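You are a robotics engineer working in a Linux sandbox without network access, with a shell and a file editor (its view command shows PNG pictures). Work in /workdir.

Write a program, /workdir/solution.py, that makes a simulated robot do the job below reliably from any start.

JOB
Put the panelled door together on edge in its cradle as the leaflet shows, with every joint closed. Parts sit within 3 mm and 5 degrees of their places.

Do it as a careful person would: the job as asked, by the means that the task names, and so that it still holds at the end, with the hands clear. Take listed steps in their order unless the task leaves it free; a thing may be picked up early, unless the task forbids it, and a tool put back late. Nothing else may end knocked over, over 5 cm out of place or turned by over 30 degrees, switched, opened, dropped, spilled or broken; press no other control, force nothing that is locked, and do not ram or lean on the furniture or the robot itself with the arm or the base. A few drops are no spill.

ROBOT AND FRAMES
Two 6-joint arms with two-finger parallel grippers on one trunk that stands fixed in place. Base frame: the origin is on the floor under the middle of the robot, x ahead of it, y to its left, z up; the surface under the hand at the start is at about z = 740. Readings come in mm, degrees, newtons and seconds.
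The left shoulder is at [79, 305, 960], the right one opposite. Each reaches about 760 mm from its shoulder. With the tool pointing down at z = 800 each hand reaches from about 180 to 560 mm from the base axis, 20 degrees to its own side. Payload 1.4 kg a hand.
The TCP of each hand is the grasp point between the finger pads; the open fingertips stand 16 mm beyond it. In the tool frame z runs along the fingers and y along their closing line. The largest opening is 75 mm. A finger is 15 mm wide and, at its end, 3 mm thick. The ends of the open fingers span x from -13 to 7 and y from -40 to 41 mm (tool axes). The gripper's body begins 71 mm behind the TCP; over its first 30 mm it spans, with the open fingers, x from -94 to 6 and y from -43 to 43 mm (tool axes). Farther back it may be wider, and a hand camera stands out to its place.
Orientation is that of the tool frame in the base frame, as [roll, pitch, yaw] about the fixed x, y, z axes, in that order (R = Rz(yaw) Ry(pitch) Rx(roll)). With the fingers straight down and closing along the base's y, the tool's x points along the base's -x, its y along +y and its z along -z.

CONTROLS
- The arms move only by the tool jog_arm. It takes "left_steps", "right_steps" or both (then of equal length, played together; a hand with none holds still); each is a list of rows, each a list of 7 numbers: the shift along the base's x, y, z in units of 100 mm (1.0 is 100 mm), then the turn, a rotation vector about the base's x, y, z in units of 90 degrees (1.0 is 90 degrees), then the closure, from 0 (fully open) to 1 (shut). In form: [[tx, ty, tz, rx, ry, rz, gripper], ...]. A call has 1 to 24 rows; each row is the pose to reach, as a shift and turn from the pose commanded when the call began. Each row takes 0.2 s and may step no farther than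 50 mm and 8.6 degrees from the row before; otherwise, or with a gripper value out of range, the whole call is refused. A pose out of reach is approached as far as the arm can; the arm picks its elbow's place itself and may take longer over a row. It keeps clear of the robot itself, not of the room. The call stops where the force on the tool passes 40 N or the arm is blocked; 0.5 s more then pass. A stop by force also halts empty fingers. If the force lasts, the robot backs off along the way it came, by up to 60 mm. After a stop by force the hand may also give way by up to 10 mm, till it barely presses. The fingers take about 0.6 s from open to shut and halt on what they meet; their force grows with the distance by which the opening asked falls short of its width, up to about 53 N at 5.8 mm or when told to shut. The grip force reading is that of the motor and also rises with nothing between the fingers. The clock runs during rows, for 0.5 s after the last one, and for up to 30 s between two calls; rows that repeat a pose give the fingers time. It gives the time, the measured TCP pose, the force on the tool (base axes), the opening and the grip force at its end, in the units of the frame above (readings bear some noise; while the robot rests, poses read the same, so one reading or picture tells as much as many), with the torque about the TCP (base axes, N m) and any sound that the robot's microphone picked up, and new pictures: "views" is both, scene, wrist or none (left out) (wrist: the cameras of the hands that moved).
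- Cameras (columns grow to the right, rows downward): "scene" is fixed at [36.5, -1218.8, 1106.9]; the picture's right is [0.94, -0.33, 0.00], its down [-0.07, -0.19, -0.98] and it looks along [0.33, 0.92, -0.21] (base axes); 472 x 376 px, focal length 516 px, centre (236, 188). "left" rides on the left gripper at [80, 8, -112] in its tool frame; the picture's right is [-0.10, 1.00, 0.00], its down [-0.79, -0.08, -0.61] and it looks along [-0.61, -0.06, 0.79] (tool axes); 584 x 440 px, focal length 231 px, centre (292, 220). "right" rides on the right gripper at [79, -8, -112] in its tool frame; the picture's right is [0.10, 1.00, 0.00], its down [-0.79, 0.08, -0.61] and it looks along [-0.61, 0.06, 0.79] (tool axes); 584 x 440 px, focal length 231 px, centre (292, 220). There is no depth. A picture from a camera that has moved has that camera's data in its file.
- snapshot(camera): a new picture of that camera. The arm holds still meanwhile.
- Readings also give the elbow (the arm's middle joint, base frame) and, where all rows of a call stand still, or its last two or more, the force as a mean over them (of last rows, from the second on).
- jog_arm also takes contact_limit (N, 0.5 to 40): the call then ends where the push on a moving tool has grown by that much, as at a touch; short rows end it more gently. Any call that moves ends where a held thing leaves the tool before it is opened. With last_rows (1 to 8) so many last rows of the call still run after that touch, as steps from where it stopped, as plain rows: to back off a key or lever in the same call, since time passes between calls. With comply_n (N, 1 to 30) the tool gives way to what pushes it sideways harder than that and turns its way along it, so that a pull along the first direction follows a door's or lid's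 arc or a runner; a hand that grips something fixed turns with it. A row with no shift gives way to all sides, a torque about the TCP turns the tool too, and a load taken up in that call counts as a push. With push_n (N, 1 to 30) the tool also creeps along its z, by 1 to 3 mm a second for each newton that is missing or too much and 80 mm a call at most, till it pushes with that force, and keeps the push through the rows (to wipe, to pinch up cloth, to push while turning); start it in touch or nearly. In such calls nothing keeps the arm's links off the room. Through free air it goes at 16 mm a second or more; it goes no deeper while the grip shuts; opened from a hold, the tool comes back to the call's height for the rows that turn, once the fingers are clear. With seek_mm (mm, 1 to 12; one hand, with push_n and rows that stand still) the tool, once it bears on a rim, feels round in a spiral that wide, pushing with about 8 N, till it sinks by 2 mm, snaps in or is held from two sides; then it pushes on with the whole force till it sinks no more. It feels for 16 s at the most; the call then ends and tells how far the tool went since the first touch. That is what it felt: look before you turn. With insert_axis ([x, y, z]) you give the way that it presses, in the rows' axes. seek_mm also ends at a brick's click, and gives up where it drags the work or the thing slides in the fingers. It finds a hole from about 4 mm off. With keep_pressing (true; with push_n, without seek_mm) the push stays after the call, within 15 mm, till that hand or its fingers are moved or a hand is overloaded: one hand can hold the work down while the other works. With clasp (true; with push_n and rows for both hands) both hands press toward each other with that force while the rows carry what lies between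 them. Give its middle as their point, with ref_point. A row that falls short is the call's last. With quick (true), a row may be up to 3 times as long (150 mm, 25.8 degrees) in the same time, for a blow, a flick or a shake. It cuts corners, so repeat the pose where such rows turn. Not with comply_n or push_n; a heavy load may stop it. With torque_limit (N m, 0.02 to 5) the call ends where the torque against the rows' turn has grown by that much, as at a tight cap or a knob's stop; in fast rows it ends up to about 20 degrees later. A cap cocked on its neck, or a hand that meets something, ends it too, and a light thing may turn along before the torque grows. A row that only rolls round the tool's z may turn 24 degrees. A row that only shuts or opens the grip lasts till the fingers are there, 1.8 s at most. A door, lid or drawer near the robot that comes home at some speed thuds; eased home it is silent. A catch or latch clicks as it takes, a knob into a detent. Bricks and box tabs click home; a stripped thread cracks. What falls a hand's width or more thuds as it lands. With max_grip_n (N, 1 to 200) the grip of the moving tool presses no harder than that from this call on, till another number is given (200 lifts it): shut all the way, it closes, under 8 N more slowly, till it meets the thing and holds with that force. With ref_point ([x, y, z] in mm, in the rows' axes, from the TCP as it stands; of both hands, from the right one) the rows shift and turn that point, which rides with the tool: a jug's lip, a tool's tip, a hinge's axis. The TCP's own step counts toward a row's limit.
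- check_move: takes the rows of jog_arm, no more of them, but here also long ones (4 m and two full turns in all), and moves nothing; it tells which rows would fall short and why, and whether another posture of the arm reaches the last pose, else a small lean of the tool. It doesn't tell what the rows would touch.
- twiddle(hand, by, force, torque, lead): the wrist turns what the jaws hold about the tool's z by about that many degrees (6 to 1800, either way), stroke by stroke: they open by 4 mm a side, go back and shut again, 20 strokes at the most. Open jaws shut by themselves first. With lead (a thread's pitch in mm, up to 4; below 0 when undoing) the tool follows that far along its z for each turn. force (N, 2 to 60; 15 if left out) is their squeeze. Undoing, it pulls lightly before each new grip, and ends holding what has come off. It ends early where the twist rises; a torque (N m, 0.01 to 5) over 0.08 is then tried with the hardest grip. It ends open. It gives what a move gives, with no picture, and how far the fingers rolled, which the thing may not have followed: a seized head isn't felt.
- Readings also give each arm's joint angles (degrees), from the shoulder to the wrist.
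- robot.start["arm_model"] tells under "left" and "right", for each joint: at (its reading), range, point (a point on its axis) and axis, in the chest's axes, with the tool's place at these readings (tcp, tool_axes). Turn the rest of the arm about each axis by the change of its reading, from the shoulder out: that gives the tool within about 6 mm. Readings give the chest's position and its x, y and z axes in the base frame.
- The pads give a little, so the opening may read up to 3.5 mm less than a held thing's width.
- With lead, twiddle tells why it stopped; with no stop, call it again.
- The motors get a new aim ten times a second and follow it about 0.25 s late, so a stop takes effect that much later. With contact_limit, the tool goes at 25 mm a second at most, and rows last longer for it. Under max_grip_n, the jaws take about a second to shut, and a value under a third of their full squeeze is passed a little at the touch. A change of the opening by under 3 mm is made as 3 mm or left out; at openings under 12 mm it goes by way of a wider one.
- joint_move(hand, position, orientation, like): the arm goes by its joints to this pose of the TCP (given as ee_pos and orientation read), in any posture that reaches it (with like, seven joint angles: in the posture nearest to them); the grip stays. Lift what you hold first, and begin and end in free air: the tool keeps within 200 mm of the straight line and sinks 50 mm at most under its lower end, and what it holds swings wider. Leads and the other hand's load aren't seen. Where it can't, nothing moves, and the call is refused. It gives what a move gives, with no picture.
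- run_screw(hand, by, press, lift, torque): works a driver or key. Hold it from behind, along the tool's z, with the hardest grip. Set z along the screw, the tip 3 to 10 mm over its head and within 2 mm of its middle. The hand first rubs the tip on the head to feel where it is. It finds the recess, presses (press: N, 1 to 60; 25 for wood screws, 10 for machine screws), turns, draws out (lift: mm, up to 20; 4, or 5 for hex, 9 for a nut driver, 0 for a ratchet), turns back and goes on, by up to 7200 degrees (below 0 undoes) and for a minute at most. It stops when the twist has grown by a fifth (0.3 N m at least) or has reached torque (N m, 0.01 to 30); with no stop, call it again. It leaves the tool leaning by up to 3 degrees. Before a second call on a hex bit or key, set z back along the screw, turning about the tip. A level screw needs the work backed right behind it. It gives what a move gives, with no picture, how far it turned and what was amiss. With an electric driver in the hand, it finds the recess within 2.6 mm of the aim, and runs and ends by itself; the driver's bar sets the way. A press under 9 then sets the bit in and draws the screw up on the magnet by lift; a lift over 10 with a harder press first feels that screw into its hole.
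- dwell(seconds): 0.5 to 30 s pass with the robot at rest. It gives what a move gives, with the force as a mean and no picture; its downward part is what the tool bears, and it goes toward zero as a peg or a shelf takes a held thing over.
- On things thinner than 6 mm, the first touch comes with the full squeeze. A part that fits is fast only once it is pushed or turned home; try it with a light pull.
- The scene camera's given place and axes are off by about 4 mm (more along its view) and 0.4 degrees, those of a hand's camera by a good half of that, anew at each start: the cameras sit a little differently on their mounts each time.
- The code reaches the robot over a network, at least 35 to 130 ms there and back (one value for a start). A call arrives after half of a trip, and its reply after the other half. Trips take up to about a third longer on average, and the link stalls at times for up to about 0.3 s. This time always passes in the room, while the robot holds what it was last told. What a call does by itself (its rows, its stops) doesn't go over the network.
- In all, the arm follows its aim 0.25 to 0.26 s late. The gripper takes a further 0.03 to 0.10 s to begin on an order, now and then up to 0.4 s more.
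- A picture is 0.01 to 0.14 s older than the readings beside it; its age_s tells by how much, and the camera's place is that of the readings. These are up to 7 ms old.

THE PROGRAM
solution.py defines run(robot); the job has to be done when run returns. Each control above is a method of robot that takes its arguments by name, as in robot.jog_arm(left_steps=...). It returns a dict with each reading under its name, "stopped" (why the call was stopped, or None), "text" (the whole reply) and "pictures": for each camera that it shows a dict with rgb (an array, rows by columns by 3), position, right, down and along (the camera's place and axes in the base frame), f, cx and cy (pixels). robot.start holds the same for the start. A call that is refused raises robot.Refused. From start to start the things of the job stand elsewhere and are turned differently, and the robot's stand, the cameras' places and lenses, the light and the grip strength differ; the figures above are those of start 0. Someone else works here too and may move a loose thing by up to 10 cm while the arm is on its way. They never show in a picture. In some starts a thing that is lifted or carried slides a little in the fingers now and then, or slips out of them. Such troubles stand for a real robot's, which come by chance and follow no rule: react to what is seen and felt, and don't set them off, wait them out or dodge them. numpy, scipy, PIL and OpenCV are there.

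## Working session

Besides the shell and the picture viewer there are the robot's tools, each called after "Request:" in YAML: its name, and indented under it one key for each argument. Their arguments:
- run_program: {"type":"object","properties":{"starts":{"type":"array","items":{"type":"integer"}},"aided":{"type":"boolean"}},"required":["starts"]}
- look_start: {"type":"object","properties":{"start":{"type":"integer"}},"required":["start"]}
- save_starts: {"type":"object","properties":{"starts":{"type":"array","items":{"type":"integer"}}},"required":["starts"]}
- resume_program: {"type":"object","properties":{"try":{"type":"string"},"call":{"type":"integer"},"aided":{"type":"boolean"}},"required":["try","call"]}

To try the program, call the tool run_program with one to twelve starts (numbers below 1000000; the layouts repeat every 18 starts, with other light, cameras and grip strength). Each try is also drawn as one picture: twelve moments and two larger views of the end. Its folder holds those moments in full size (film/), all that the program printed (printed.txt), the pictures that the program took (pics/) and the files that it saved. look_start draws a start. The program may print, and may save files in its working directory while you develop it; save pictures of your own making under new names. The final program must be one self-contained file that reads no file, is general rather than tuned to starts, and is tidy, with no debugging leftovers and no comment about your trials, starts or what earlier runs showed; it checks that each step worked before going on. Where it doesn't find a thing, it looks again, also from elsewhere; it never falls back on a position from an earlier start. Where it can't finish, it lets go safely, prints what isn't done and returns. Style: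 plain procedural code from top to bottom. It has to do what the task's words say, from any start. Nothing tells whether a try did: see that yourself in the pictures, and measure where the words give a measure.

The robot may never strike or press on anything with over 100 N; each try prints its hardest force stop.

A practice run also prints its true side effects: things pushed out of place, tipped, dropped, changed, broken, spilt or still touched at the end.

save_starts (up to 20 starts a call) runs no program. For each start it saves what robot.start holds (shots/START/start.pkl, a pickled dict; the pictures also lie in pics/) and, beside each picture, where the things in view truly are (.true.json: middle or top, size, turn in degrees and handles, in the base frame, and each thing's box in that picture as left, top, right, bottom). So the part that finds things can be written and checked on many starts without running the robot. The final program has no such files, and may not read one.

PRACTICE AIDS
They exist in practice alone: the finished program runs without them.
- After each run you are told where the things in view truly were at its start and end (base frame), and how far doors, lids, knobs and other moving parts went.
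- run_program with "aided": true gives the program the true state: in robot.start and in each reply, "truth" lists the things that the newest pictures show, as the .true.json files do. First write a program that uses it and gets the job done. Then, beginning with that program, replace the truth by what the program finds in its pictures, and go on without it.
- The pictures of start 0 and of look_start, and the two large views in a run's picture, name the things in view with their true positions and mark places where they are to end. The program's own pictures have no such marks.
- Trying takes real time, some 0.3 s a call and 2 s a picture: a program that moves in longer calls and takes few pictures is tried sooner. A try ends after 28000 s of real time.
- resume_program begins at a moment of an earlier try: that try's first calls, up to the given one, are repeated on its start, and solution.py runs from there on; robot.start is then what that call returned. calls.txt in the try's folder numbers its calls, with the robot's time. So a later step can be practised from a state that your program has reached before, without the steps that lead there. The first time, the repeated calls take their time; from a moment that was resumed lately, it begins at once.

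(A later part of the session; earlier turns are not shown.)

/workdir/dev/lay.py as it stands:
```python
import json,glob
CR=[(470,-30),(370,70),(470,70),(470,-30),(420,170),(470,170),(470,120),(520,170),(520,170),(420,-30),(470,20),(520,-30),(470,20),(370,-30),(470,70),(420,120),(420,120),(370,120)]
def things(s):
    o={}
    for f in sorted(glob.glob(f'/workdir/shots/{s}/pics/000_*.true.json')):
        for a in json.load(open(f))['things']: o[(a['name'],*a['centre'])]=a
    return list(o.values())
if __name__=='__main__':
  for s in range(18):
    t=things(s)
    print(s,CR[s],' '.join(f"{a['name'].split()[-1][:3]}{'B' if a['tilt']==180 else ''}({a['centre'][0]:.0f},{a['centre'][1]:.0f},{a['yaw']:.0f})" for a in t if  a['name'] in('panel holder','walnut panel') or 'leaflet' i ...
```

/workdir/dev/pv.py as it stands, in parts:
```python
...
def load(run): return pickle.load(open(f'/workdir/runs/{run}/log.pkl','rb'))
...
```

```bash
cd /workdir; cat src/e_find.py
```

```text
# ---------------------------------------------------------------- finding things, and following them

CELL = 3.0
GRID = np.stack(np.meshgrid(np.arange(120, 840, CELL), np.arange(-600, 760, CELL), [TABLE]), -1)[:, :, 0]
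POOR_FIT = {"cradle": 0.4, "bottom stile": 0.36, "top stile": 0.36, "rail": 0.28, "muntin": 0.28, "panel": 0.2,
            "holder": 0.3, "leaflet": 0.15}
SHAPES = {  # stuff, height, width, length, yaws, least score, least quality, the things that have this footprint
    "cradle": ("wood", 12, 80, 340, range(-24, 25, 4), 0.45, 0.56, ("cradle",)),
    "stile": ("wood", 35, 20, 280, range(0, 180, 3), 0.55, 0.58, STILES),
    "holder": ("wood", 24, 96, 130, range(-90, 90, 6), 0.6, 0.42, ("holder",)),
    "stick": ("wood", 19, 34, 172, range(0, 180, 5), 0.55, 0.33, STICKS),
    "leaflet": ("paper", 40, 40, 420, range(-28, 29, 4), 0.45, 0.4, ("leaflet",)),
}
SURVEY = ((245, 430, 12, 5), (310, 330, 0, 30), (340, 130, -10, 42), (260, 150, -10, 6))


def blank_view(S, hand):
    arm = S.arms[hand]
    return {**arm.lens, "hand": hand, "mask": gripper_mask(hand, arm.width, arm.lens["shape"])}


def take_view(S, hand):
    """A new picture, with the arm's posture at that moment."""
    picture = S.robot.snapshot(camera=hand)["pictures"][hand]
    note_posture(S, hand, ik(hand, camera_pose(picture) @ inv(S.arms[hand].mount)))
    rgb = np.asarray(picture["rgb"], np.float32)
    return {**blank_view(S, hand), "rgb": rgb, "light": (rgb / 255) ** GAMMA}


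def stuff_maps(S, view):
    """How much each pixel looks like wood and like paper, judged against the green table top."""
    rgb = cv2.GaussianBlur(view["rgb"], (0, 0), 0.6)
    redness = (rgb[..., 0] - rgb[..., 1]) / (rgb.sum(-1) + 30)
    X = apply(inv(camera_state(S, view)[0]), GRID[40:-40:3, 35:-40:3])
    values, seen = sample(view, np.dstack([redness, rgb]), X)
    values = values[seen] if seen.sum() > 30 else np.dstack([redness, rgb]).reshape(-1, 4)
    red, _, _, blue = np.median(values[values[:, 0] <= np.percentile(values[:, 0], 55)], 0)
    wood = np.clip((redness - red) / max(-red, 0.03) / 0.35 - 1.6, 0, 1)
    paper = np.clip(rgb[..., 2] / blue / 0.25 - 5, 0, 1) * np.clip((rgb[..., 2] / (rgb[..., 0] + 1) - 0.66) / 0.08, 0, 1)
    paper = cv2.morphologyEx(paper * wood, cv2.MORPH_CLOSE, np.ones((9, 9), np.uint8))
    return {"wood": wood.astype(np.float32), "paper": paper.astype(np.float32)}


def footprints(S, view, stuff, height):
    """For each cell of the table, whether that stuff shows over it both low and high; a half where it is hidden."""
    if stuff not in view:
        view.update(stuff_maps(S, view))
    C = camera_state(S, view)[0]
    X = apply(inv(C), GRID + np.multiply.outer((1, height), EZ)[:, None, None])
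    values, seen = sample(view, view[stuff], X)
    seen &= (GRID[..., 0] - STAND[1]) * (C[2, 3] - STAND[5]) > (STAND[1] - C[0, 3]) * (STAND[5] - TABLE)
    cells = np.where(seen & (np.abs(X[..., :2]).max(-1) < 1.5 * X[..., 2]), values, np.float32(0.5)).min(0)
    for name in [name for name, thing in S.things.items() if not thing.hand and name not in S.missing | {"leaflet"}]:
        model = MODELS[KINDS[name]]
        corners = np.stack(np.meshgrid(*zip(model["low"][0] - 3, model["high"][0] + 3)), -1).reshape(-1, 3)
        outline = (apply(where(S, name), corners) - GRID[0, 0])[:, :2] / CELL
        cv2.fillConvexPoly(cells, cv2.convexHull(np.round(outline).astype(np.int32)), 0)
    return cells


def rectangles(cells, width, length, yaws, shaded):
    """Poses on the table, best first, where a rectangle (width along x) is filled and its margins are free.

    With shaded, one long side may be filled too, since the thing hides the table there."""
    w, h = round(width / CELL), round(length / CELL)
    middle, found = np.array(cells.shape[1::-1]) / 2, []
    for yaw in yaws:
        R = rot(yaw * EZ)[:2, :2]
        size = (np.abs(R.T) @ middle * 2).astype(int) + (w, h)
        sums = cv2.integral(cv2.warpAffine(cells, np.c_[R, middle - R @ size / 2], tuple(size.tolist()), borderValue=0.5,
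                                           flags=cv2.INTER_LINEAR | cv2.WARP_INVERSE_MAP), sdepth=cv2.CV_32F)

        def mean(x0, x1, y0, y1):
            a, b, c, d = (sums[y + 5:y - h - 6, x + 5:x - w - 6] for y in (y0, y1) for x in (x0, x1))
            return (a + d - b - c) / ((x1 - x0) * (y1 - y0))

        sides, ends = (mean(-5, -1, 0, h), mean(w + 1, w + 5, 0, h)), (mean(0, w, -5, -1), mean(0, w, h + 1, h + 5))
        score = mean(0, w, 0, h) - (np.minimum(*sides) * 0.7 if shaded else sum(sides) * 0.45) - 0.35 * sum(ends)
        peaks = np.argwhere((score > 0.42) & (score == cv2.dilate(score, np.ones((9, 9), np.uint8))))[:20]
        found += [(score[i, j], yaw, GRID[0, 0, :2] + CELL * (middle + R @ ((j + 4.5 + w / 2, i + 4.5 + h / 2) - size / 2)))
                  for i, j in peaks]
    kept = []
    for score, yaw, place in sorted(found, key=lambda f: -f[0]):
        if all(np.any(np.abs(apply(inv(T), (*place, TABLE))[:2]) > (width / 2 + 10, length / 2)) for _, T in kept):
            kept.append((score, pose(rot(yaw * EZ), (*place, TABLE))))
    return kept[:4]


def groove_shade(S, view, name, face):
    """How much darker the middle line of a part's narrow face is than its flanks; NaN if the view doesn't tell."""
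    model, C = MODELS[KINDS[name]], camera_state(S, view)[0]
    half, T = model["high"][0], inv(C) @ where(S, name)
    along = np.cross(EX, face)
    X = apply(T, face * half + np.linspace(-0.9, 0.9, 30)[:, None] * along * half + np.array([0, -6.6, 6.6])[:, None, None] * EX)
    values, seen = sample(view, view["light"], X)
    uv = project(view, X)
    step = uv[0, -1] - uv[0, 0]
    apart = np.abs((uv[1] - uv[2]) @ (step[1], -step[0])) / np.linalg.norm(step)
    clear = cast(scene_from(S, view, C), X[0] / X[0, :, 2:])[0] > X[0, :, 2] - 1
    use = seen.all(0) & clear & (apart > 3.2)
    if use.sum() < 8:
        return np.nan
    shade = np.log(values[:, use].sum(-1) + 0.01)
    return np.median(np.minimum(shade[1], shade[2]) - shade[0])


def guess(S, view, places):
    """Fits things that a view shows near these poses. Gives the quality of the fit, and the state with them in it."""
    trial = fork(S)
    trial.things = {name: thing for name, thing in S.things.items() if name not in S.missing}
    (first, T), *others = places.items()
    C, rows = camera_state(S, view)
    centre, ray = pose(None, T[:3, 3]), T[:3, 3] - C[:3, 3]
    rows = adjoint(inv(centre)) @ rows
    rows[:3] -= np.outer(ray / ray[2], rows[2])
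    rows[3:5] = 0
    define(trial, first, T, (5, 5, 0.15, 0.1, 0.1, 3), adjoint(centre) @ rows)
    for name, T in others:
        define(trial, name, T, (0.7, 0.7, 0.2, 0.4, 0.4, 0.4), thing_state(trial, first)[1])
    trial.x, trial.P, seen = fit(trial, view, list(places), 20)
    count = sum(n for n, _ in seen.values())
    return sum(n * quality for n, quality in seen.values()) / (count + 6), trial


def layouts(S, shape, name, T):
    """Poses of the things that make a footprint at T, turned as little as may be from how they were."""
    rest = {"stile": pose(None, 18 * EZ), "leaflet": pose(rot(30 * EY), -20 * EX),
            "stick": pose(rot(90 * EX) @ rot(90 * EZ), 10 * EZ)}.get(shape, pose())
    if name in S.things and (T @ rest)[:3, 1] @ where(S, name)[:3, 1] < 0:
        T = T @ pose(rot(180 * EZ))
    standing = {panel: T @ pose(None, (x, 0, 83)) for panel, x in zip(PANELS, (-26, 26)) if panel in S.in_holder}
    return {name: T @ rest, **(standing if shape == "holder" else {})}


def discover(S, view):
    """Searches a picture for the things that are missing."""
    for shape, (stuff, height, width, length, yaws, least_score, least_quality, names) in SHAPES.items():
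        if not S.missing & set(names):
            continue
        for score, T in rectangles(footprints(S, view, stuff, height), width, length, yaws, shape in ("holder", "leaflet")):
            wanted = {KINDS[name]: name for name in names[::-1] if name in S.missing and score > least_score}
            found = [(*guess(S, view, layouts(S, shape, name, T)), name) for name in wanted.values()]
            if shape == "stile":
                found = [(quality, trial, name) for quality, trial, name in found
                         if (groove_shade(trial, view, name, EZ) - 0.25) * (1 if name == "bottom stile" else -1) > 0]
            quality, trial, _ = max(found, key=lambda f: f[0], default=(0, None, None))
            if quality > least_quality:
                S.things, S.x, S.P = {**S.things, **trial.things}, trial.x, trial.P
                S.missing = S.missing - set(trial.things)
                S.left_end = max(S.left_end, *(corners(S, name)[:, 1].max() + 80 for name in S.things if name != "leaflet"), 0)


def refit(S, view, name, moves, sigma):
    """Tries a thing at other places, moved in its own axes, and keeps one that fits the picture clearly better."""
    least = max(view["seen"].get(name, (0, 0))[1], POOR_FIT[KINDS[name]] + 0.06) + 0.06
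    found = []
    for M in moves:
        trial = fork(S)
        trial.things[name] = SimpleNamespace(T=S.things[name].T @ M, hand=S.things[name].hand)
        loosen(trial, name, sigma, where(trial, name))
        trial.x, trial.P, seen = fit(trial, view, [name], 20)
        count, quality = seen.get(name, (0, 0))
        found.append((count * (quality - least), (count, quality), trial))
    gain, seen, trial = max(found, key=lambda f: f[0])
    if gain > 2:
        S.things, S.x, S.P, view["seen"][name] = trial.things, trial.x, trial.P, seen
        view["lost"].pop(name, None)


def check_grip(S, view, name):
    """Finds a held part anew if it has slid in the fingers."""
    G = grip_of(S, name)
    closing, along = np.abs(G[:3, 1]).round(), EY if name in STILES else EZ
    shifts = [s * along for s in (-24, -12, 0, 12, 24)] + [s * np.cross(closing, along) for s in (-10, 10)]
    turns = [turned(pose(), angle * closing, G[:3, 3]) for angle in (-25, -16, -8, 8, 16, 25)]
    refit(S, view, name, [*pose(None, np.array(shifts)), *turns], np.r_[4 - 3.8 * closing, 0.3 + 3 * closing])


def look(S, hand):
    """Takes a picture, fits the known things to it and searches it for the missing ones.

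    The view tells how well each thing was seen, and which were not where they should be."""
    view = take_view(S, hand)
    for name, thing in S.things.items():
        if thing.hand:
            loosen(S, name, (0.4, 0.05, 0.4, 0.15, 0.5, 0.15), hand_pose(S, thing.hand))
        elif name != "cradle" and name not in S.done:
            loosen(S, name, (0.15, 0.15, 0.03, 0.02, 0.02, 0.05))
    view["seen"], view["lost"] = {}, {}
    for _ in range(3):
        names = [name for name in S.things if name not in {*S.missing, *view["lost"], "leaflet"}]
        x, P, seen = fit(S, view, names) if names else (S.x, S.P, {})
        lost = {name: count for name, (count, quality) in seen.items() if count > 14 and quality < POOR_FIT[KINDS[name]]}
        view["lost"].update(lost)
        if not lost:
            S.x, S.P, view["seen"] = x, P, seen
            break
    for name in {arm.holds for arm in S.arms.values()} - {None}:
        if name in view["lost"] or view["seen"].get(name, (0, 1))[1] < POOR_FIT[KINDS[name]] + 0.25:
            check_grip(S, view, name)
    for name in STILES + STICKS + ("holder",):
        if view["lost"].get(name, 0) > 30 and name not in S.done and not S.things[name].hand:
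            S.missing = S.missing | {name} | (S.in_holder if name == "holder" else set())
    discover(S, view)
    return view


def park(S, hand):
    q = solve(S, hand, tool((235, SIDE[hand] * 490, 1020), SIDE[hand] * 48, 15))
    if np.abs(q - S.arms[hand].q).max() > 5:
        travel(S, hand, q)


def park_both(S):
    try:
        park(S, "left")
    except NoWay:
        pass
    for hand in ("right", "left"):
        park(S, hand)


def survey(S):
    """Looks over the table with both hands till all things are found."""
    park_both(S)
    for shift in (0, 70, -30):
        for hand in HANDS:
            for x, y, yaw, tilt in SURVEY:
                T = tool((x + shift / 2, SIDE[hand] * (y + shift), 1015), SIDE[hand] * (yaw + shift / 4), tilt + abs(shift) / 8)
                travel(S, hand, solve(S, hand, T))
                look(S, hand)
            park(S, hand)
        if not S.missing:
            break
    S.missing -= {"leaflet"}
    if S.missing:
        raise Trouble("I can't find the " + " and the ".join(sorted(S.missing)))


def viewpoints(S, hand, points, near, far, faces=None, avoid=()):
    """Postures from which the hand's camera sees these points, best first, with their costs."""
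    arm, rng, n = S.arms[hand], np.random.default_rng(S.looks), 12000
    S.looks += 1
    R = Rot.from_euler("ZYZ", rng.uniform((-130, 75, -100), (130, 180, 100), (n, 3)), degrees=True).as_matrix()
    ray = np.c_[rng.uniform((-0.7, -0.75), (0.7, -0.2), (n, 2)), np.ones(n)]
    distance, centre = rng.uniform(near, far, n), points.mean(0)
    T = pose(R, centre - (R @ apply(arm.mount, ray * (distance / np.linalg.norm(ray, axis=1))[:, None])[..., None])[..., 0])
    Q = solve(S, hand, T)
    good = (leeway(Q) > 7) & (T[:, 2, 3] > TABLE + 50)
    if not good.any():
        return []
    Q, C, distance = Q[good], T[good] @ arm.mount, distance[good]
    view = blank_view(S, hand)
    X = apply(inv(C), points)
    seen = sample(view, np.zeros(view["mask"].shape, np.float32), X)[1] & (np.abs(X[..., :2]).max(-1) < X[..., 2])
    toward = (C[:, :3, 3] - centre) / distance[:, None]
    cost = distance / 70 + np.linalg.norm((Q - arm.q) * JOINT_WEIGHT, axis=1) / 70
    if faces is not None:
        cost += 8 * (1 - (toward @ faces.T).max(1))
    boxes, balls, found = obstacles(S, hand, extra=avoid), carried_balls(S, hand), []
    order = np.argsort(cost + 8 * (1 - seen.mean(1)))
    order = order[clearance(S, hand, Q[order], balls[balls[:, 3] > 20], boxes) > 24][:300]
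    rooms = ((k, clearance(S, hand, Q[k], balls, boxes)[0]) for k in order)
    for k, room in islice(((k, room) for k, room in rooms if room > 24), 50):
        clear = cast(scene_from(S, view, C[k]), X[k] / X[k, :, 2:])[0] > X[k, :, 2] - 4
        found.append((cost[k] + 8 * (1 - np.mean(seen[k] & clear)) + max(45 - room, 0) / 25, hand, Q[k]))
    return sorted(found, key=lambda f: f[0])


def go_look(S, hands, points, near, far, faces=None, avoid=()):
    """Looks at the points with the hand that sees them best."""
    options = sorted((option for hand in hands for option in viewpoints(S, hand, points, near, far, faces, avoid)),
                     key=lambda option: option[0])
    for _, hand, q in options[:4]:
        try:
            travel(S, hand, q)
        except NoWay:
            continue
        return look(S, hand)
    raise NoWay("there is no place to look from")


def corners(S, name):
    model = MODELS[KINDS[name]]
    return apply(where(S, name), np.stack(np.meshgrid(*zip(model["low"][0], model["high"][0])), -1).reshape(-1, 3))


def find_missing(S):
    """Looks for things that have been moved, first around their last places."""
    for near in (200, 280, 340):
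        for name in sorted(S.missing - set(PANELS)):
            if name in S.missing:
                around = np.array([(x, y, 0) for x in (-70, 70) for y in (-70, 70)])
                go_look(S, HANDS, (corners(S, name)[:, None] + around).reshape(-1, 3), near, near + 120, EZ[None])
    if S.missing:
        survey(S)


def inspect(S, name):
    """Looks at a lying stick from the side to find its groove. Tells how much more it looks like a muntin than a rail."""
    for _ in range(5):
        find_missing(S)
        side = where(S, name)[:3, 1]
        view = go_look(S, HANDS, corners(S, name), 150, 260, 0.7 * np.array([EZ + side, EZ - side]))
        if name in view["lost"]:
            continue
        T, rows = thing_state(S, name)
        if (camera_state(S, view)[0][:3, 3] - T[:3, 3]) @ T[:3, 1] > 0:
            T = T @ FLIPS[1]
        bare = SimpleNamespace(**{**vars(S), "missing": set(STICKS)})
        (as_muntin, _), (as_rail, trial) = (guess(bare, view, {kind: T}) for kind in ("muntin", RAILS[0]))
        shade = groove_shade(trial, view, RAILS[0], -EY)
        if max(as_muntin, as_rail) > 0.4 and np.isfinite(shade):
            define(S, name, T @ FLIPS[int(shade < 0.2)], (1, 1, 0, 0, 0, 0.3), rows)
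            return as_muntin - as_rail + min(shade, 0.2)
    raise Trouble(f"I can't make out the {name}")


def swap(S, a, b):
    """Exchanges the names of two things."""
    order = np.arange(STATES)
    order[THING_AT[a]], order[THING_AT[b]] = THING_AT[b], THING_AT[a]
    S.x, S.P, S.things[a], S.things[b] = S.x[order], S.P[np.ix_(order, order)], S.things[b], S.things[a]


def sort_sticks(S):
    """Tells the muntin from the rails."""
    likeliest = max(STICKS, key=lambda name: inspect(S, name))
    find_missing(S)
    swap(S, likeliest, "muntin")
```

```bash
cd /workdir; cat src/f_grasp.py; cat dev/base.py dev/t3.py dev/t23.py
```

```text
# ---------------------------------------------------------------- choosing grasps

FLIPS = [pose(rot(180 * axis)) for axis in (0 * EZ, EZ, EY, EX)]
SAME_LOOK = {"bottom stile": FLIPS[:2], "top stile": FLIPS[:2], "rail": FLIPS[::2], "muntin": FLIPS, "panel": FLIPS}
GRIP_WIDTH = {"bottom stile": 20, "top stile": 20, "rail": 36, "muntin": 32, "panel": 11}
DEPTH = {"bottom stile": 22, "top stile": 18, "rail": 18, "muntin": 18, "panel": 144}
LEAN = {"bottom stile": 16}
HANDOVER_COST = 3.0


def foot_of(name):
    """The middle of a part's lower end."""
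    return MODELS[KINDS[name]]["low"].min(0) * EZ


def backed(T, distance):
    return T @ pose(None, (0, 0, -distance))


def withdrawn(kind, T):
    """Where a hand goes that has let go of a part in the door."""
    return backed(T, 28) if kind in ("rail", "muntin") else shifted(backed(T, 15), 30 * EZ)


@cache
def grasp_list(kind):
    """Tool poses in a part's frame, and how little each is liked."""
    if kind == "panel":
        found = [(tool((0, y, z), yaw, tilt), abs(y) / 40 + abs(52 - z) / 30 + abs(tilt - 20) / 80)
                 for yaw in (90, -90) for tilt in range(-90, 101, 5) for y in range(-40, 41, 10) for z in (66, 52, 36, 15)]
    elif kind in ("rail", "muntin"):
        found = [(pose(rot(yaw * EZ)) @ tool((7 - np.dot((11, 16), rot(tilt * EZ)[:2, 0]), 0, z), 0, tilt),
                  abs(z + 15) / 30 + abs(tilt - 68) / 20)
                 for yaw in (0, 180) for tilt in range(45, 101, 5) for z in range(-45, 58, 14)]
    else:
        found = [(tool((0, y, z), yaw, tilt), abs(y) / 25 + abs(tilt) / 25 + z / 20)
                 for yaw in (90, -90) for tilt in range(-30, 81, 5) for y in range(-108, 109, 18) for z in (3, 10)]
    G, dislike = np.array([G for G, _ in found]), np.array([cost for _, cost in found])
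    fits = gap(hand_balls(GRIP_WIDTH[kind] + 12), G, as_boxes([(MODELS[kind], pose())])) > 3
    return G[fits], dislike[fits]


def awkward(S, hand, T):
    """A cost for each run of tool poses that grows near the joints' limits; infinite beyond them."""
    room = leeway(solve(S, hand, T)).min(-1)
    return np.where(room > 2, np.maximum(18 - room, 0) ** 2 / 50, np.inf)


def clumsy(S, hand, T):
    """A cost for each tool pose that grows as the arm nears a singular posture, where it follows badly."""
    J = jacobian(hand, solve(S, hand, T), T[:, :3, 3]) * np.repeat((0.0573, 0.1), 3)[:, None]
    return (np.maximum(0.032 - np.linalg.svd(J, compute_uv=False)[:, -1], 0) / 0.01) ** 2


def crowded(T, boxes):
    """An infinite cost for each tool pose where the gripper's bulk has no room."""
    balls = hand_balls(0)
    return np.where(gap(balls[balls[:, 3] > 5], T, boxes) > 2, 0, np.inf) if len(T) else 0


def pick_poses(T):
    return np.stack([T, backed(T, 22), backed(T, 45), shifted(T, 30 * EZ)], -3)


def takings(S, name, hand, T, boxes):
    """The cost of each grasp under each flip of a part at T, and a test of whether the hand has room for it."""
    kind = KINDS[name]
    G, dislike = grasp_list(kind)
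    poses = pick_poses(T @ np.array(SAME_LOOK[kind])[:, None] @ G)

    @cache
    def has_room(flip, k):
        Q = solve(S, hand, poses[flip, k, :3])
        return np.all(clearance(S, hand, Q, hand_balls(GRIP_WIDTH[kind] + 18), boxes) > (0.5, 3, 6))

    cost = awkward(S, hand, poses)
    cost[np.isfinite(cost)] += crowded(poses[np.isfinite(cost), 0], boxes)
    return cost, has_room


def puttings(S, name, hand, goal):
    """The cost of each grasp at the goal, and how far over its seat each has to let go (None: no room at all)."""
    kind = KINDS[name]
    G, dislike = grasp_list(kind)
    boxes, balls = obstacles(S, skip=name), hand_balls(GRIP_WIDTH[kind] + 10)

    ups = np.linspace(0, DEPTH[kind], 13 if kind == "panel" else 3)
    highest = ups[5] if kind == "panel" else 0

    @cache
    def height(k):
        T = shifted(goal @ G[k], ups[:, None] * EZ)
        Q = solve(S, hand, np.array([*T, *withdrawn(kind, T)]))
        going, leaving = ((leeway(Q) > 2) & (clearance(S, hand, np.nan_to_num(Q), balls, boxes) > 5)).reshape(2, -1)
        return next((up for n, up in enumerate(ups) if up <= highest and going[n:].all() and leaving[n]), None)

    entry = turned(shifted(goal, (DEPTH[kind] + 10) * EZ), -LEAN.get(kind, 0) * EY, apply(goal, foot_of(name)) + DEPTH[kind] * EZ)
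    poses = np.stack([shifted(goal, highest * EZ) @ G, shifted(goal, (DEPTH[kind] + 6) * EZ) @ G, shifted(entry, 16 * EZ) @ G], 1)
    cost = dislike + awkward(S, hand, poses)
    some = np.isfinite(cost)
    cost[some] += clumsy(S, hand, poses[some, 1]) + crowded(poses[some, 0], boxes)
    return cost, height


def cheapest(cost, test, count):
    """Indices of the lowest costs that pass the test."""
    order = (np.unravel_index(k, cost.shape) for k in np.argsort(cost, None)[:min(500, np.isfinite(cost).sum())])
    return list(islice((index for index in order if test(*index)), count))


def plan_direct(S, name, hand, goal):
    """The best grasp that takes a part straight to its goal."""
    kind = KINDS[name]
    G = grasp_list(kind)[0]
    take_cost, has_room = takings(S, name, hand, where(S, name), obstacles(S))
    put_cost, height = puttings(S, name, hand, goal)
    return [SimpleNamespace(cost=take_cost[flip, k] + put_cost[k] + height(k) / 25, taker=hand, putter=hand, goal=goal,
                            take=SAME_LOOK[kind][flip] @ G[k], flip=SAME_LOOK[kind][flip], put=G[k], height=height(k))
            for flip, k in cheapest(take_cost + put_cost, lambda flip, k: height(k) is not None and has_room(flip, k), 12)]


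@cache
def meeting_places():
    points = np.random.default_rng(0).uniform((230, -120, 950), (470, 120, 1270), (5000, 3))
    return pose(Rot.random(len(points), random_state=0).as_matrix(), points)


def plan_handover(S, name, taker, goal, held=None):
    """The best grasps and place to pass a part from the hand that takes it to the other, which puts it in."""
    kind, putter, places = KINDS[name], OTHER[taker], meeting_places()
    G, dislike = grasp_list(kind)
    flips = SAME_LOOK[kind]
    takes = [(0.0, held)]
    if held is None:
        take_cost, has_room = takings(S, name, taker, where(S, name), obstacles(S))
        takes = [(take_cost[flip, k] + dislike[k] / 4, flips[flip] @ G[k]) for flip, k in cheapest(take_cost, has_room, 120)]
        takes = takes[::len(takes) // 45 + 1]
    put_cost, height = puttings(S, name, putter, goal)
    puts = sorted((put_cost[k] + height(k) / 25, k) for k, in cheapest(put_cost, lambda k: height(k) is not None, 60))
    puts = [(cost, flip, k) for cost, k in puts[:100 // len(flips)] for flip in flips]
    if not takes or not puts:
        return []

    def strained(hand, T):
        room = np.minimum(leeway(ik(hand, places @ T)), leeway(ik(hand, places @ backed(T, 60))))
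        return np.where(room > 9, np.maximum(32 - room, 0) ** 2 / 250, np.inf)

    second = np.array([flip @ G[k] for _, flip, k in puts])
    giving = np.array([cost + strained(taker, T) + (places[:, 2, 3] - 950) / 300 for cost, T in takes])
    getting = np.array([put[0] + strained(putter, T) for put, T in zip(puts, second)])
    balls, body = hand_balls(GRIP_WIDTH[kind] + 18), gripper_body(GRIP_WIDTH[kind] + 18)
    apart = np.array([gap(balls, second, as_boxes([(body, T)])) for _, T in takes])
    place = np.array([(costs + getting).argmin(1) for costs in giving])
    cost = np.take_along_axis(giving, place, 1) + getting[np.arange(len(puts)), place]
    cost += np.where(apart > 6, np.maximum(22 - apart, 0) / 8, np.inf)
    boxes = obstacles(S, skip=name)

    def has_space(i, j):
        Q, R = (solve(S, hand, np.array([backed(places[place[i, j]] @ T, d) for d in (0, 30, 60)]))
                for hand, T in ((taker, takes[i][1]), (putter, second[j])))
        return (min(leeway(Q).min(), leeway(R).min()) > 5
                and clearance(S, taker, Q, np.vstack([balls, part_balls(name, inv(takes[i][1]))]), boxes).min() > 30
                and clearance(S, putter, R, balls, boxes).min() > 30
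                and clearance(S, putter, R, balls, as_boxes(arm_bodies(S, taker, Q[0])[1:])).min() > 30
                and clearance(S, taker, Q, balls, as_boxes(arm_bodies(S, putter, R[0])[1:])).min() > 30)

    return [SimpleNamespace(cost=cost[i, j] + HANDOVER_COST, taker=taker, putter=putter, goal=goal, take=takes[i][1],
                            flip=puts[j][1], put=G[puts[j][2]], height=height(puts[j][2]), place=places[place[i, j]])
            for i, j in cheapest(cost, has_space, 1)]


def plan_part(S, name, goal):
    plans = [plan for hand in HANDS for plan in plan_direct(S, name, hand, goal)]
    if min((plan.cost for plan in plans), default=np.inf) > HANDOVER_COST + 1:
        plans += [plan for hand in HANDS for plan in plan_handover(S, name, hand, goal)]
    return min(plans, key=lambda plan: plan.cost, default=None)
import pickle,json,sys,time,glob,os
sys.path.insert(0,'/workdir/dev');from sheet import sheet
from lay import CR,things
for _f in sorted(glob.glob('/workdir/src/*.py')): exec(compile(open(_f).read(),_f,'exec'))
np.set_printoptions(precision=2,suppress=True,linewidth=200)
def truth_world(s,ts=None):
    W={'cradle':pose(None,(*CR[s%18],740))};n={'rail':0,'panel':0};A=rot(-90*EZ)
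    for t in ts or things(s%18):
        R=rot(t['yaw']*EZ);c=t['centre']
        if t['name']=='ash stile': W['top stile' if t['tilt']>90 else 'bottom stile']=pose(R@A,c)
        if t['name']=='ash muntin': W['muntin']=pose(R@rot(90*EX)@A,c)
        if t['name']=='ash rail':
            T=pose(R@rot(90*EX)@A,c)
            if T[1,1]<0: T=T@pose(rot(180*EZ))
            W[('first','second')[n['rail']]+' rail']=T;n['rail']+=1
        if t['name']=='walnut panel': W[('first','second')[n['panel']]+' panel']=pose(R@A,c);n['panel']+=1
    if 'second panel' in W:
        a,b=W['first panel'],W['second panel'];W['holder']=pose(a[:3,:3],(*(a[:2,3]+b[:2,3])/2,740))
    return W
def overlay(S,view,names=None,s=2,gam=.8):
    C=camera_state(S,view)[0];order=list(S.things)
    ed=visible_edges(view,scene_from(S,view,C),[order.index(n) for n in names or order],4)
    im=cv2.resize((255*(view['rgb']/255)**gam).astype('u1'),None,fx=s,fy=s,interpolation=cv2.INTER_CUBIC)
    if len(ed['uv']):
        pl,st=edge_profiles(view,ed,4);q=nearest_edges(pl,st,.9)[1][:,(pl.shape[1]-1)//2]
        for uv,k in zip(ed['uv'],q): cv2.circle(im,tuple(np.round(((uv+.5)*s-.5)*16).astype(int)),12,(0,255,255) if k>.3 else (255,0,0),-1,cv2.LINE_AA,4)
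    return np.ascontiguousarray(im[::-1,::-1])
exec(open('/workdir/dev/base.py').read())
def world(s):
    st=pickle.load(open(f'/workdir/shots/{s}/start.pkl','rb'));W=truth_world(s)
    S=new_state(SimpleNamespace(start=st));take_readings(S,st)
    for n,T in W.items(): define(S,n,T,(.5,.5,.2,.2,.2,.4))
    A=apply(W['bottom stile'],[(0,140,0),(0,-140,0)])
    x=max(CR[s][0]+280,*[p[0]+40 for p in A if abs(p[1]-CR[s][1]-40)<230],0)
    define(S,'leaflet',pose(rot(30*EY),(x,CR[s][1]+60,740)),(1,1,.2,.2,.2,.4))
    S.left_end=max(corners(S,n)[:,1].max() for n in STILES)+80
    return S
TURN={}
def desc(o):
    if not o: return '----NONE----'
    T=o.goal@o.put;z=T[:3,2]
    return f"{o.taker[0]}{o.putter[0] if o.putter!=o.taker else ''} c{o.cost:.1f} p{o.put[1,3]:.0f},{o.put[2,3]:.0f} dir{np.degrees(np.arctan2(z[1],z[0])):.0f}/{np.degrees(np.arccos(-z[2])):.0f}{'u' if T[2,0]>.01 else ''} h{o.height}"+(f' z{o.place[2,3]:.0f}' if o.putter!=o.taker else '')
if __name__=='__main__':
  for s in range(18):
    S=world(s);c=where(S,'cradle');o=[];t=time.time()
    def do(n,goal,ns=None):
        b=[plan_part(S,m,goal) for m in ns or [n]];o.append(n[:3]+n[-3:]+': '+' / '.join(map(desc,b)));define(S,n,goal,.1)
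    do('bottom stile',c@pose(None,(0,0,30)))
    do('first rail',c@pose(None,(0,122,117)))
    do('second rail',c@pose(rot(180*EZ),(0,-122,117)))
    do('muntin',c@pose(None,(0,0,117)))
    if s in TURN:
        p=where(S,'holder')[:3,3]
        for n in('first panel','second panel','holder'): define(S,n,shifted(turned(where(S,n),TURN[s][0]*EZ,p),-TURN[s][1]*EX),.1)
    do('first panel',c@pose(None,(0,60,117)))
    do('second panel',c@pose(None,(0,-60,117)))
    do('top stile',c@pose(None,(0,0,204)))
    print(s,CR[s],f'{time.time()-t:.1f}s',' | '.join(o),flush=True)
__name__='x'
exec(open('/workdir/dev/t3.py').read())
G,dis=grasp_list('panel');print(len(G))
for s in (7,8,9,10,11,14,5):
    S=world(s);c=where(S,'cradle')
    for n in list(SEATS)[:4]: define(S,n,c@SEATS[n],.1)
    print(s,CR[s],where(S,'holder')[:2,3],np.degrees(np.arctan2(*where(S,'holder')[1::-1,1])))
    for n,alone in ((PANELS[0],0),(PANELS[1],0),(PANELS[0],1),(PANELS[1],1)):
        boxes=obstacles(S,skip=PANELS[1-PANELS.index(n)] if alone else None);o=[]
        for h in HANDS:
          o.append(h[0])
          for d in (-23,-16,-8,0,8,16,23):
            T=where(S,n)@np.array(FLIPS)[:,None]@G;T=T[T[...,2,3]>where(S,n)[2,3]]
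            T[:,:3,:3]=rot(d*EZ)@T[:,:3,:3];poses=pick_poses(T)
            cost=awkward(S,h,poses);poses=poses[cost<4];poses=poses[crowded(poses[:,0],boxes)==0] if len(poses) else poses
            st=len(poses)//60+1
            ok=sum(np.all(clearance(S,h,solve(S,h,p[:3]),hand_balls(35),boxes)>(.5,3,6)) for p in poses[::st])*st
            o.append(f'{ok:4d}')
        print('   ',n[:3],'alone' if alone else 'both ',where(S,n)[:2,3],' '.join(o),flush=True)
```

```bash
cd /workdir; ls runs | tail -8; cat dev/t27.py; python3 - <<'E'
import pickle,glob
for r in glob.glob('runs/028*'):
    L=pickle.load(open(r+'/log.pkl','rb'))
    for l in L:
        t=l['reply']['text']
        if 'out of reach' in t:
            h=[k for k in l['args'] if k.endswith('steps')][0]
            print(r,l['n'],h,len(l['args'][h]),[x for x in t.split('\n') if 'reach' in x or 'command' in x])
E
```

```text
024_start19
024_start31
025_start19
025_start31
026_start19
026_start31
027_start31
028_start31
# unusual reply lines : t27.py RUNGLOB
import pickle,glob,sys,re,collections
for f in sorted(glob.glob('/workdir/runs/'+sys.argv[1]+'*/log.pkl')):
    out=collections.defaultdict(list)
    for l in pickle.load(open(f,'rb')):
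        if l['name']=='snapshot': continue
        for x in l['reply']['text'].split('\n'):
            if not re.match(r'(t:|left_|right_|chest|(left|right) joints allow|$)',x): out[re.sub(r'-?[\d.]+','#',x)[:150]].append((l['n'],*re.findall(r'(\d+) N',x)))
    for k,v in out.items(): print(f.split('/')[3],k,len(v),str(v[:8]).replace(',)',')').replace("'",''))
runs/028_start31 305 left_steps 14 ["left hand out of reach, approached as far as the arm can: row 4 (row 4: the arm would meet the robot's body; short by 9.0 mm and 2.0 degrees)"]
runs/028_start31 309 left_steps 16 ["left hand out of reach, approached as far as the arm can: row 1 (row 1: the arm would meet the robot's body; short by 26.0 mm and 6.0 degrees)"]
runs/028_start31 313 left_steps 17 ["left hand out of reach, approached as far as the arm can: row 1 (row 1: the arm would meet the robot's body; short by 32.0 mm and 6.0 degrees)"]
runs/028_start31 328 left_steps 14 ["left hand out of reach, approached as far as the arm can: row 1 (row 1: the arm would meet the robot's body; short by 6.0 mm and 1.0 degrees)"]
runs/028_start31 332 left_steps 15 ["left hand out of reach, approached as far as the arm can: row 1 (row 1: the arm would meet the robot's body; short by 24.0 mm and 4.0 degrees)"]
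runs/028_start31 333 left_steps 3 ["left hand out of reach, approached as far as the arm can: row 1 (row 1: the arm would meet the robot's body; short by 5.0 mm and 2.0 degrees)"]
runs/028_start31 336 left_steps 16 ["left hand out of reach, approached as far as the arm can: row 1 (row 1: the arm would meet the robot's body; short by 39.0 mm and 6.0 degrees)"]
runs/028_start31 337 left_steps 3 ["left hand out of reach, approached as far as the arm can: row 1 (row 1: the arm would meet the robot's body; short by 12.0 mm and 2.0 degrees)"]
```

```bash
cd /workdir; python3 - <<'E'
import pickle,glob,re,collections
out=collections.defaultdict(list)
for f in sorted(glob.glob('runs/*/log.pkl')):
    try: L=pickle.load(open(f,'rb'))
    except Exception as e: print(f,e);continue
    for l in L:
        r=l['reply'] if isinstance(l,dict) else l[1]
        if not isinstance(r,dict) or 'text' not in r: continue
        for x in r['text'].split('\n'):
            if not re.match(r'(t:|left_|right_|chest|(left|right) joints allow|$)',x): out[re.sub(r'left|right','H',re.sub(r'-?[\d.]+','#',x))[:330]].append(f.split('/')[1][:3])
for k,v in out.items(): print(len(v),sorted(set(v))[:5],k)
E
grep -h -o "out of reach.*" runs/*/calls.txt | sed -E 's/[0-9.]+/#/g' | sort | uniq -c | head; head -c 1500 runs/028_start31/calls.txt
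```

```text
1 5.0 s jog_arm
2 7.9 s jog_arm
3 10.5 s jog_arm
4 10.6 s snapshot
5 13.4 s jog_arm
6 13.4 s snapshot
7 16.6 s jog_arm
8 16.7 s snapshot
9 19.7 s jog_arm
10 19.7 s snapshot
11 23.7 s jog_arm
12 26.3 s jog_arm
13 26.3 s snapshot
14 28.8 s jog_arm
15 28.8 s snapshot
16 31.7 s jog_arm
17 31.7 s snapshot
18 34.4 s jog_arm
19 34.4 s snapshot
20 38.3 s jog_arm
21 40.1 s jog_arm
22 40.1 s snapshot
23 42.5 s jog_arm
24 42.5 s snapshot
25 45.2 s jog_arm
26 45.3 s snapshot
27 47.8 s jog_arm
28 47.8 s snapshot
29 51.1 s jog_arm
30 52.9 s jog_arm
31 53.0 s snapshot
32 55.4 s jog_arm
33 55.5 s snapshot
34 58.2 s jog_arm
35 58.3 s snapshot
36 60.9 s jog_arm
37 60.9 s snapshot
38 64.3 s jog_arm
39 66.9 s jog_arm
40 66.9 s snapshot
41 69.3 s jog_arm
42 69.4 s snapshot
43 72.4 s jog_arm
44 72.4 s snapshot
45 75.1 s jog_arm
46 75.2 s snapshot
47 79.2 s jog_arm
48 81.7 s jog_arm
49 81.8 s snapshot
50 84.1 s jog_arm
51 84.2 s snapshot
52 87.0 s jog_arm
53 87.1 s snapshot
54 89.7 s jog_arm
55 89.8 s snapshot
56 93.8 s jog_arm
57 97.4 s jog_arm
58 100.6 s jog_arm
59 100.7 s snapshot
60 105.2 s jog_arm
61 109.0 s jog_arm
62 109.0 s snapshot
63 111.2 s jog_arm
64 111.3 s snapshot
65 113.8 s jog_arm
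66 113.9 s snapshot
67 117.8 s jog_arm
68 121.2 s jog_arm
69 121.2 s snapshot
70 126.9 s jog_arm
71 128.4 s jog_arm
72 132.0 s jog_arm
73 132.1 s snapshot
74 137.0 s jog_arm
75 137.1 s snapshot
76 139.6 s jog_arm
77 139.7 s snapshot
78 141.2 s jog_arm
79 145.5 s jog_arm
80 145.6 s snapshot
81 147.5 s jog_Traceback (most recent call last):
  File "<stdin>", line 7, in <module>
KeyError: 'reply'
```

```bash
cd /workdir; python3 - <<'E'
import pickle,glob,re,collections
out=collections.defaultdict(list)
for f in sorted(glob.glob('runs/*/log.pkl')):
    try: L=pickle.load(open(f,'rb'))
    except Exception as e: print(f,e);continue
    for l in L:
        r=l.get('reply',l) if isinstance(l,dict) else l[1]
        if not isinstance(r,dict) or 'text' not in r: continue
        for x in r['text'].split('\n'):
            if not re.match(r'(t:|left_|right_|chest|(left|right) joints allow|$)',x): out[re.sub(r'left|right','H',re.sub(r'-?[\d.]+','#',x))[:330]].append(f.split('/')[1][:3])
for k,v in out.items(): print(len(v),sorted(set(v))[:5],k)
E
python3 - <<'E'
import pickle
L=pickle.load(open('/workdir/runs/028_start31/log.pkl','rb'))
for l in L:
    if l['n']==305: print(l['reply']['text']); print([k for k in l['reply']])
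E
```

```text
62 ['003', '008'] H hand out of reach, approached as far as the arm can: row # (row #: joint # at its end (# is at the shoulder); short by # mm and # degrees)
1 ['003'] H hand out of reach, approached as far as the arm can: row # (row #: the arm can't take that pose from this posture; short by # mm and # degrees)
2 ['007'] stops so far: #, the hardest at # N
1 ['007'] stopped in row # (H hand): the force on the tool passed its limit at # N (the readings are from after the stop); the commanded pose is now the measured one
963 ['008', '009', '010', '012', '014'] taken
7 ['008', '012', '015'] H hand out of reach, approached as far as the arm can: row # (row #: the arm would meet the other arm; short by # mm and # degrees)
2 ['013'] H hand would fall short: row # (row #: the arm would meet the other arm; short by # mm and # degrees; no clear posture reaches the last pose from here; it does with the tool turned by [#, #, #] degrees about the base axes)
134 ['013', '017'] every row is in reach
1 ['013'] H hand would fall short: row #, #, #, #, #, #, #, #, #, #, # (row #: the arm would meet the other arm; short by # mm and # degrees; no clear posture reaches the last pose from here)
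1 ['013'] H hand would fall short: row #, #, #, # (row #: the arm would meet the other arm; short by # mm and # degrees; no clear posture reaches the last pose from here)
3 ['013', '017'] H hand would fall short: row #, #, #, #, # (row #: the arm would meet the other arm; short by # mm and # degrees; no clear posture reaches the last pose from here)
1 ['013'] H hand would fall short: row # (row #: the arm is stretched; short by # mm and # degrees; another posture of the arm reaches the last pose)
1 ['013'] H hand would fall short: row #, #, # (row #: the arm would meet the other arm; short by # mm and # degrees; no clear posture reaches the last pose from here; it does with the tool turned by [#, #, #] degrees about the base axes)
1 ['013'] H hand would fall short: row #, #, # (row #: the arm would meet the other arm; short by # mm and # degrees; no clear posture reaches the last pose from here)
1 ['013'] H hand would fall short: row #, #, #, #, #, # (row #: the arm would meet the other arm; short by # mm and # degrees; no clear posture reaches the last pose from here)
1 ['013'] H hand would fall short: row # (row #: joint # at its end (# is at the shoulder); short by # mm and # degrees; another posture of the arm reaches the last pose)
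9 ['016', '028'] H hand out of reach, approached as far as the arm can: row # (row #: the arm would meet the robot's body; short by # mm and # degrees)
4 ['017'] H hand would fall short: row #, #, #, # (row #: the arm would meet the robot's body; short by # mm and # degrees; no clear posture reaches the last pose from here)
4 ['017'] H hand would fall short: row #, #, #, #, #, # (row #: the arm would meet the robot's body; short by # mm and # degrees; no clear posture reaches the last pose from here; it does with the tool turned by [#, #, #] degrees about the base axes)
4 ['017'] H hand would fall short: row #, # (row #: the arm would meet the robot's body; short by # mm and # degrees; no clear posture reaches the last pose from here)
8 ['017'] H hand would fall short: row #, #, # (row #: the arm would meet the robot's body; short by # mm and # degrees; no clear posture reaches the last pose from here)
1 ['017'] H hand would fall short: row #, # (row #: the arm would meet the robot's body; short by # mm and # degrees; no clear posture reaches the last pose from here; it does with the tool turned by [#, #, #] degrees about the base axes)
5 ['017'] H hand would fall short: row #, #, # (row #: the arm would meet the robot's body; short by # mm and # degrees; no clear posture reaches the last pose from here; it does with the tool turned by [#, #, #] degrees about the base axes)
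4 ['017'] H hand would fall short: row #, #, #, #, #, #, # (row #: the arm would meet the robot's body; short by # mm and # degrees; no clear posture reaches the last pose from here)
7 ['017'] H hand would fall short: row #, #, #, # (row #: the arm would meet the robot's body; short by # mm and # degrees; no clear posture reaches the last pose from here; it does with the tool turned by [#, #, #] degrees about the base axes)
1 ['017'] H hand would fall short: row #, #, #, #, #, #, #, #, #, #, #, #, # (row #: the arm would meet the robot's body; short by # mm and # degrees; no clear posture reaches the last pose from here)
5 ['017'] H hand would fall short: row #, #, #, #, # (row #: the arm would meet the robot's body; short by # mm and # degrees; no clear posture reaches the last pose from here; it does with the tool turned by [#, #, #] degrees about the base axes)
2 ['017'] H hand would fall short: row #, #, #, #, #, #, #, #, #, # (row #: the arm would meet the robot's body; short by # mm and # degrees; no clear posture reaches the last pose from here; it does with the tool turned by [#, #, #] degrees about the base axes)
1 ['017'] H hand would fall short: row #, #, #, #, #, #, #, #, #, #, # (row #: the arm would meet the robot's body; short by # mm and # degrees; no clear posture reaches the last pose from here)
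1 ['017'] H hand would fall short: row #, #, #, #, #, #, #, #, #, # (row #: the arm would meet the robot's body; short by # mm and # degrees; no clear posture reaches the last pose from here)
3 ['017'] H hand would fall short: row #, #, #, #, #, # (row #: the arm would meet the robot's body; short by # mm and # degrees; no clear posture reaches the last pose from here)
2 ['017'] H hand would fall short: row #, #, #, #, #, #, #, # (row #: the arm would meet the robot's body; short by # mm and # degrees; no clear posture reaches the last pose from here; it does with the tool turned by [#, #, #] degrees about the base axes)
3 ['017'] H hand would fall short: row #, #, #, #, # (row #: the arm would meet the robot's body; short by # mm and # degrees; no clear posture reaches the last pose from here)
3 ['017'] H hand would fall short: row #, #, #, #, #, #, # (row #: the arm would meet the robot's body; short by # mm and # degrees; no clear posture reaches the last pose from here; it does with the tool turned by [#, #, #] degrees about the base axes)
2 ['017'] H hand would fall short: row #, #, #, #, #, #, #, #, #, #, # (row #: the arm would meet the robot's body; short by # mm and # degrees; no clear posture reaches the last pose from here; it does with the tool turned by [#, #, #] degrees about the base axes)
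2 ['017'] H hand would fall short: row #, #, #, #, #, #, #, #, # (row #: the arm would meet the robot's body; short by # mm and # degrees; no clear posture reaches the last pose from here; it does with the tool turned by [#, #, #] degrees about the base axes)
1 ['017'] H hand would fall short: row #, #, #, #, #, #, #, #, # (row #: the arm would meet the robot's body; short by # mm and # degrees; no clear posture reaches the last pose from here)
1 ['017'] H hand would fall short: row #, #, #, # (row #: the arm would meet the other arm; short by # mm and # degrees; no clear posture reaches the last pose from here; it does with the tool turned by [#, #, #] degrees about the base axes)
2 ['017'] H hand would fall short: row # (row #: the arm would meet the robot's body; short by # mm and # degrees; no clear posture reaches the last pose from here)
1 ['017'] H hand would fall short: row # (row #: the arm would meet the robot's body; short by # mm and # degrees; no clear posture reaches the last pose from here; it does with the tool turned by [#, #, #] degrees about the base axes)
1 ['017'] H hand would fall short: row #, #, #, #, #, #, #, #, #, #, #, # (row #: the arm would meet the robot's body; short by # mm and # degrees; no clear posture reaches the last pose from here; it does with the tool turned by [#, #, #] degrees about the base axes)
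1 ['017'] H hand would fall short: row #, #, #, #, #, #, #, #, #, #, #, #, #, # (row #: the arm would meet the robot's body; short by # mm and # degrees; no clear posture reaches the last pose from here; it does with the tool turned by [#, #, #] degrees about the base axes)
4 ['020'] the H tool went since the first touch: [#, #, #]
3 ['020'] stopped in row # (H hand): it sank and bears again, or is held from two sides; the commanded pose is now the measured one
12 ['025', '027'] the H forearm leant on something, up to # N
98 ['028'] stops so far: #
1 ['028'] stopped in row # (H hand): the arm was blocked; the commanded pose is now the measured one
t: 513.1
left_ee_pos: [363.1, -25.4, 892.3]
left_orientation: [177.1, 55.3, 176.2]
left_force: [0.5, -0.1, 14.8]
left_torque: [-0.16, -0.01, -0.08]
left_width: 31.3
left_finger_force: 51.4
left_joint angles: [59.7, 21.0, 0.0, 112.2, 10.4, 135.1, 41.9]
left_elbow: [118.1, 201.1, 1205.9]
left hand out of reach, approached as far as the arm can: row 4 (row 4: the arm would meet the robot's body; short by 9.0 mm and 2.0 degrees)
right_ee_pos: [256.7, -182.2, 859.7]
right_orientation: [-160.7, 47.2, -60.8]
right_force: [1.1, -0.8, 1.2]
right_torque: [-0.09, 0.06, -0.04]
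right_width: 50.5
right_finger_force: 0.0
right_joint angles: [5.0, -7.5, 0.0, 147.4, 38.5, 39.9, -105.1]
right_elbow: [45.9, -301.0, 1222.1]
left joints allow a turn about the tool's z of: [170.0, 0.0]
chest position: [-0.1, -0.2, 960.1]
chest axes: [[1.0, 0.0, 0.0002], [0.0, 1.0, 0.0], [-0.0002, 0.0, 1.0]]
['stopped', 'text', 't', 'left_ee_pos', 'left_orientation', 'left_force', 'left_torque', 'left_width', 'left_finger_force', 'left_joint angles', 'left_elbow', 'left hand out of reach, approached as far as the arm can', 'right_ee_pos', 'right_orientation', 'right_force', 'right_torque', 'right_width', 'right_finger_force', 'right_joint angles', 'right_elbow', "left joints allow a turn about the tool's z of", 'chest position', 'chest axes', 'pictures']
```

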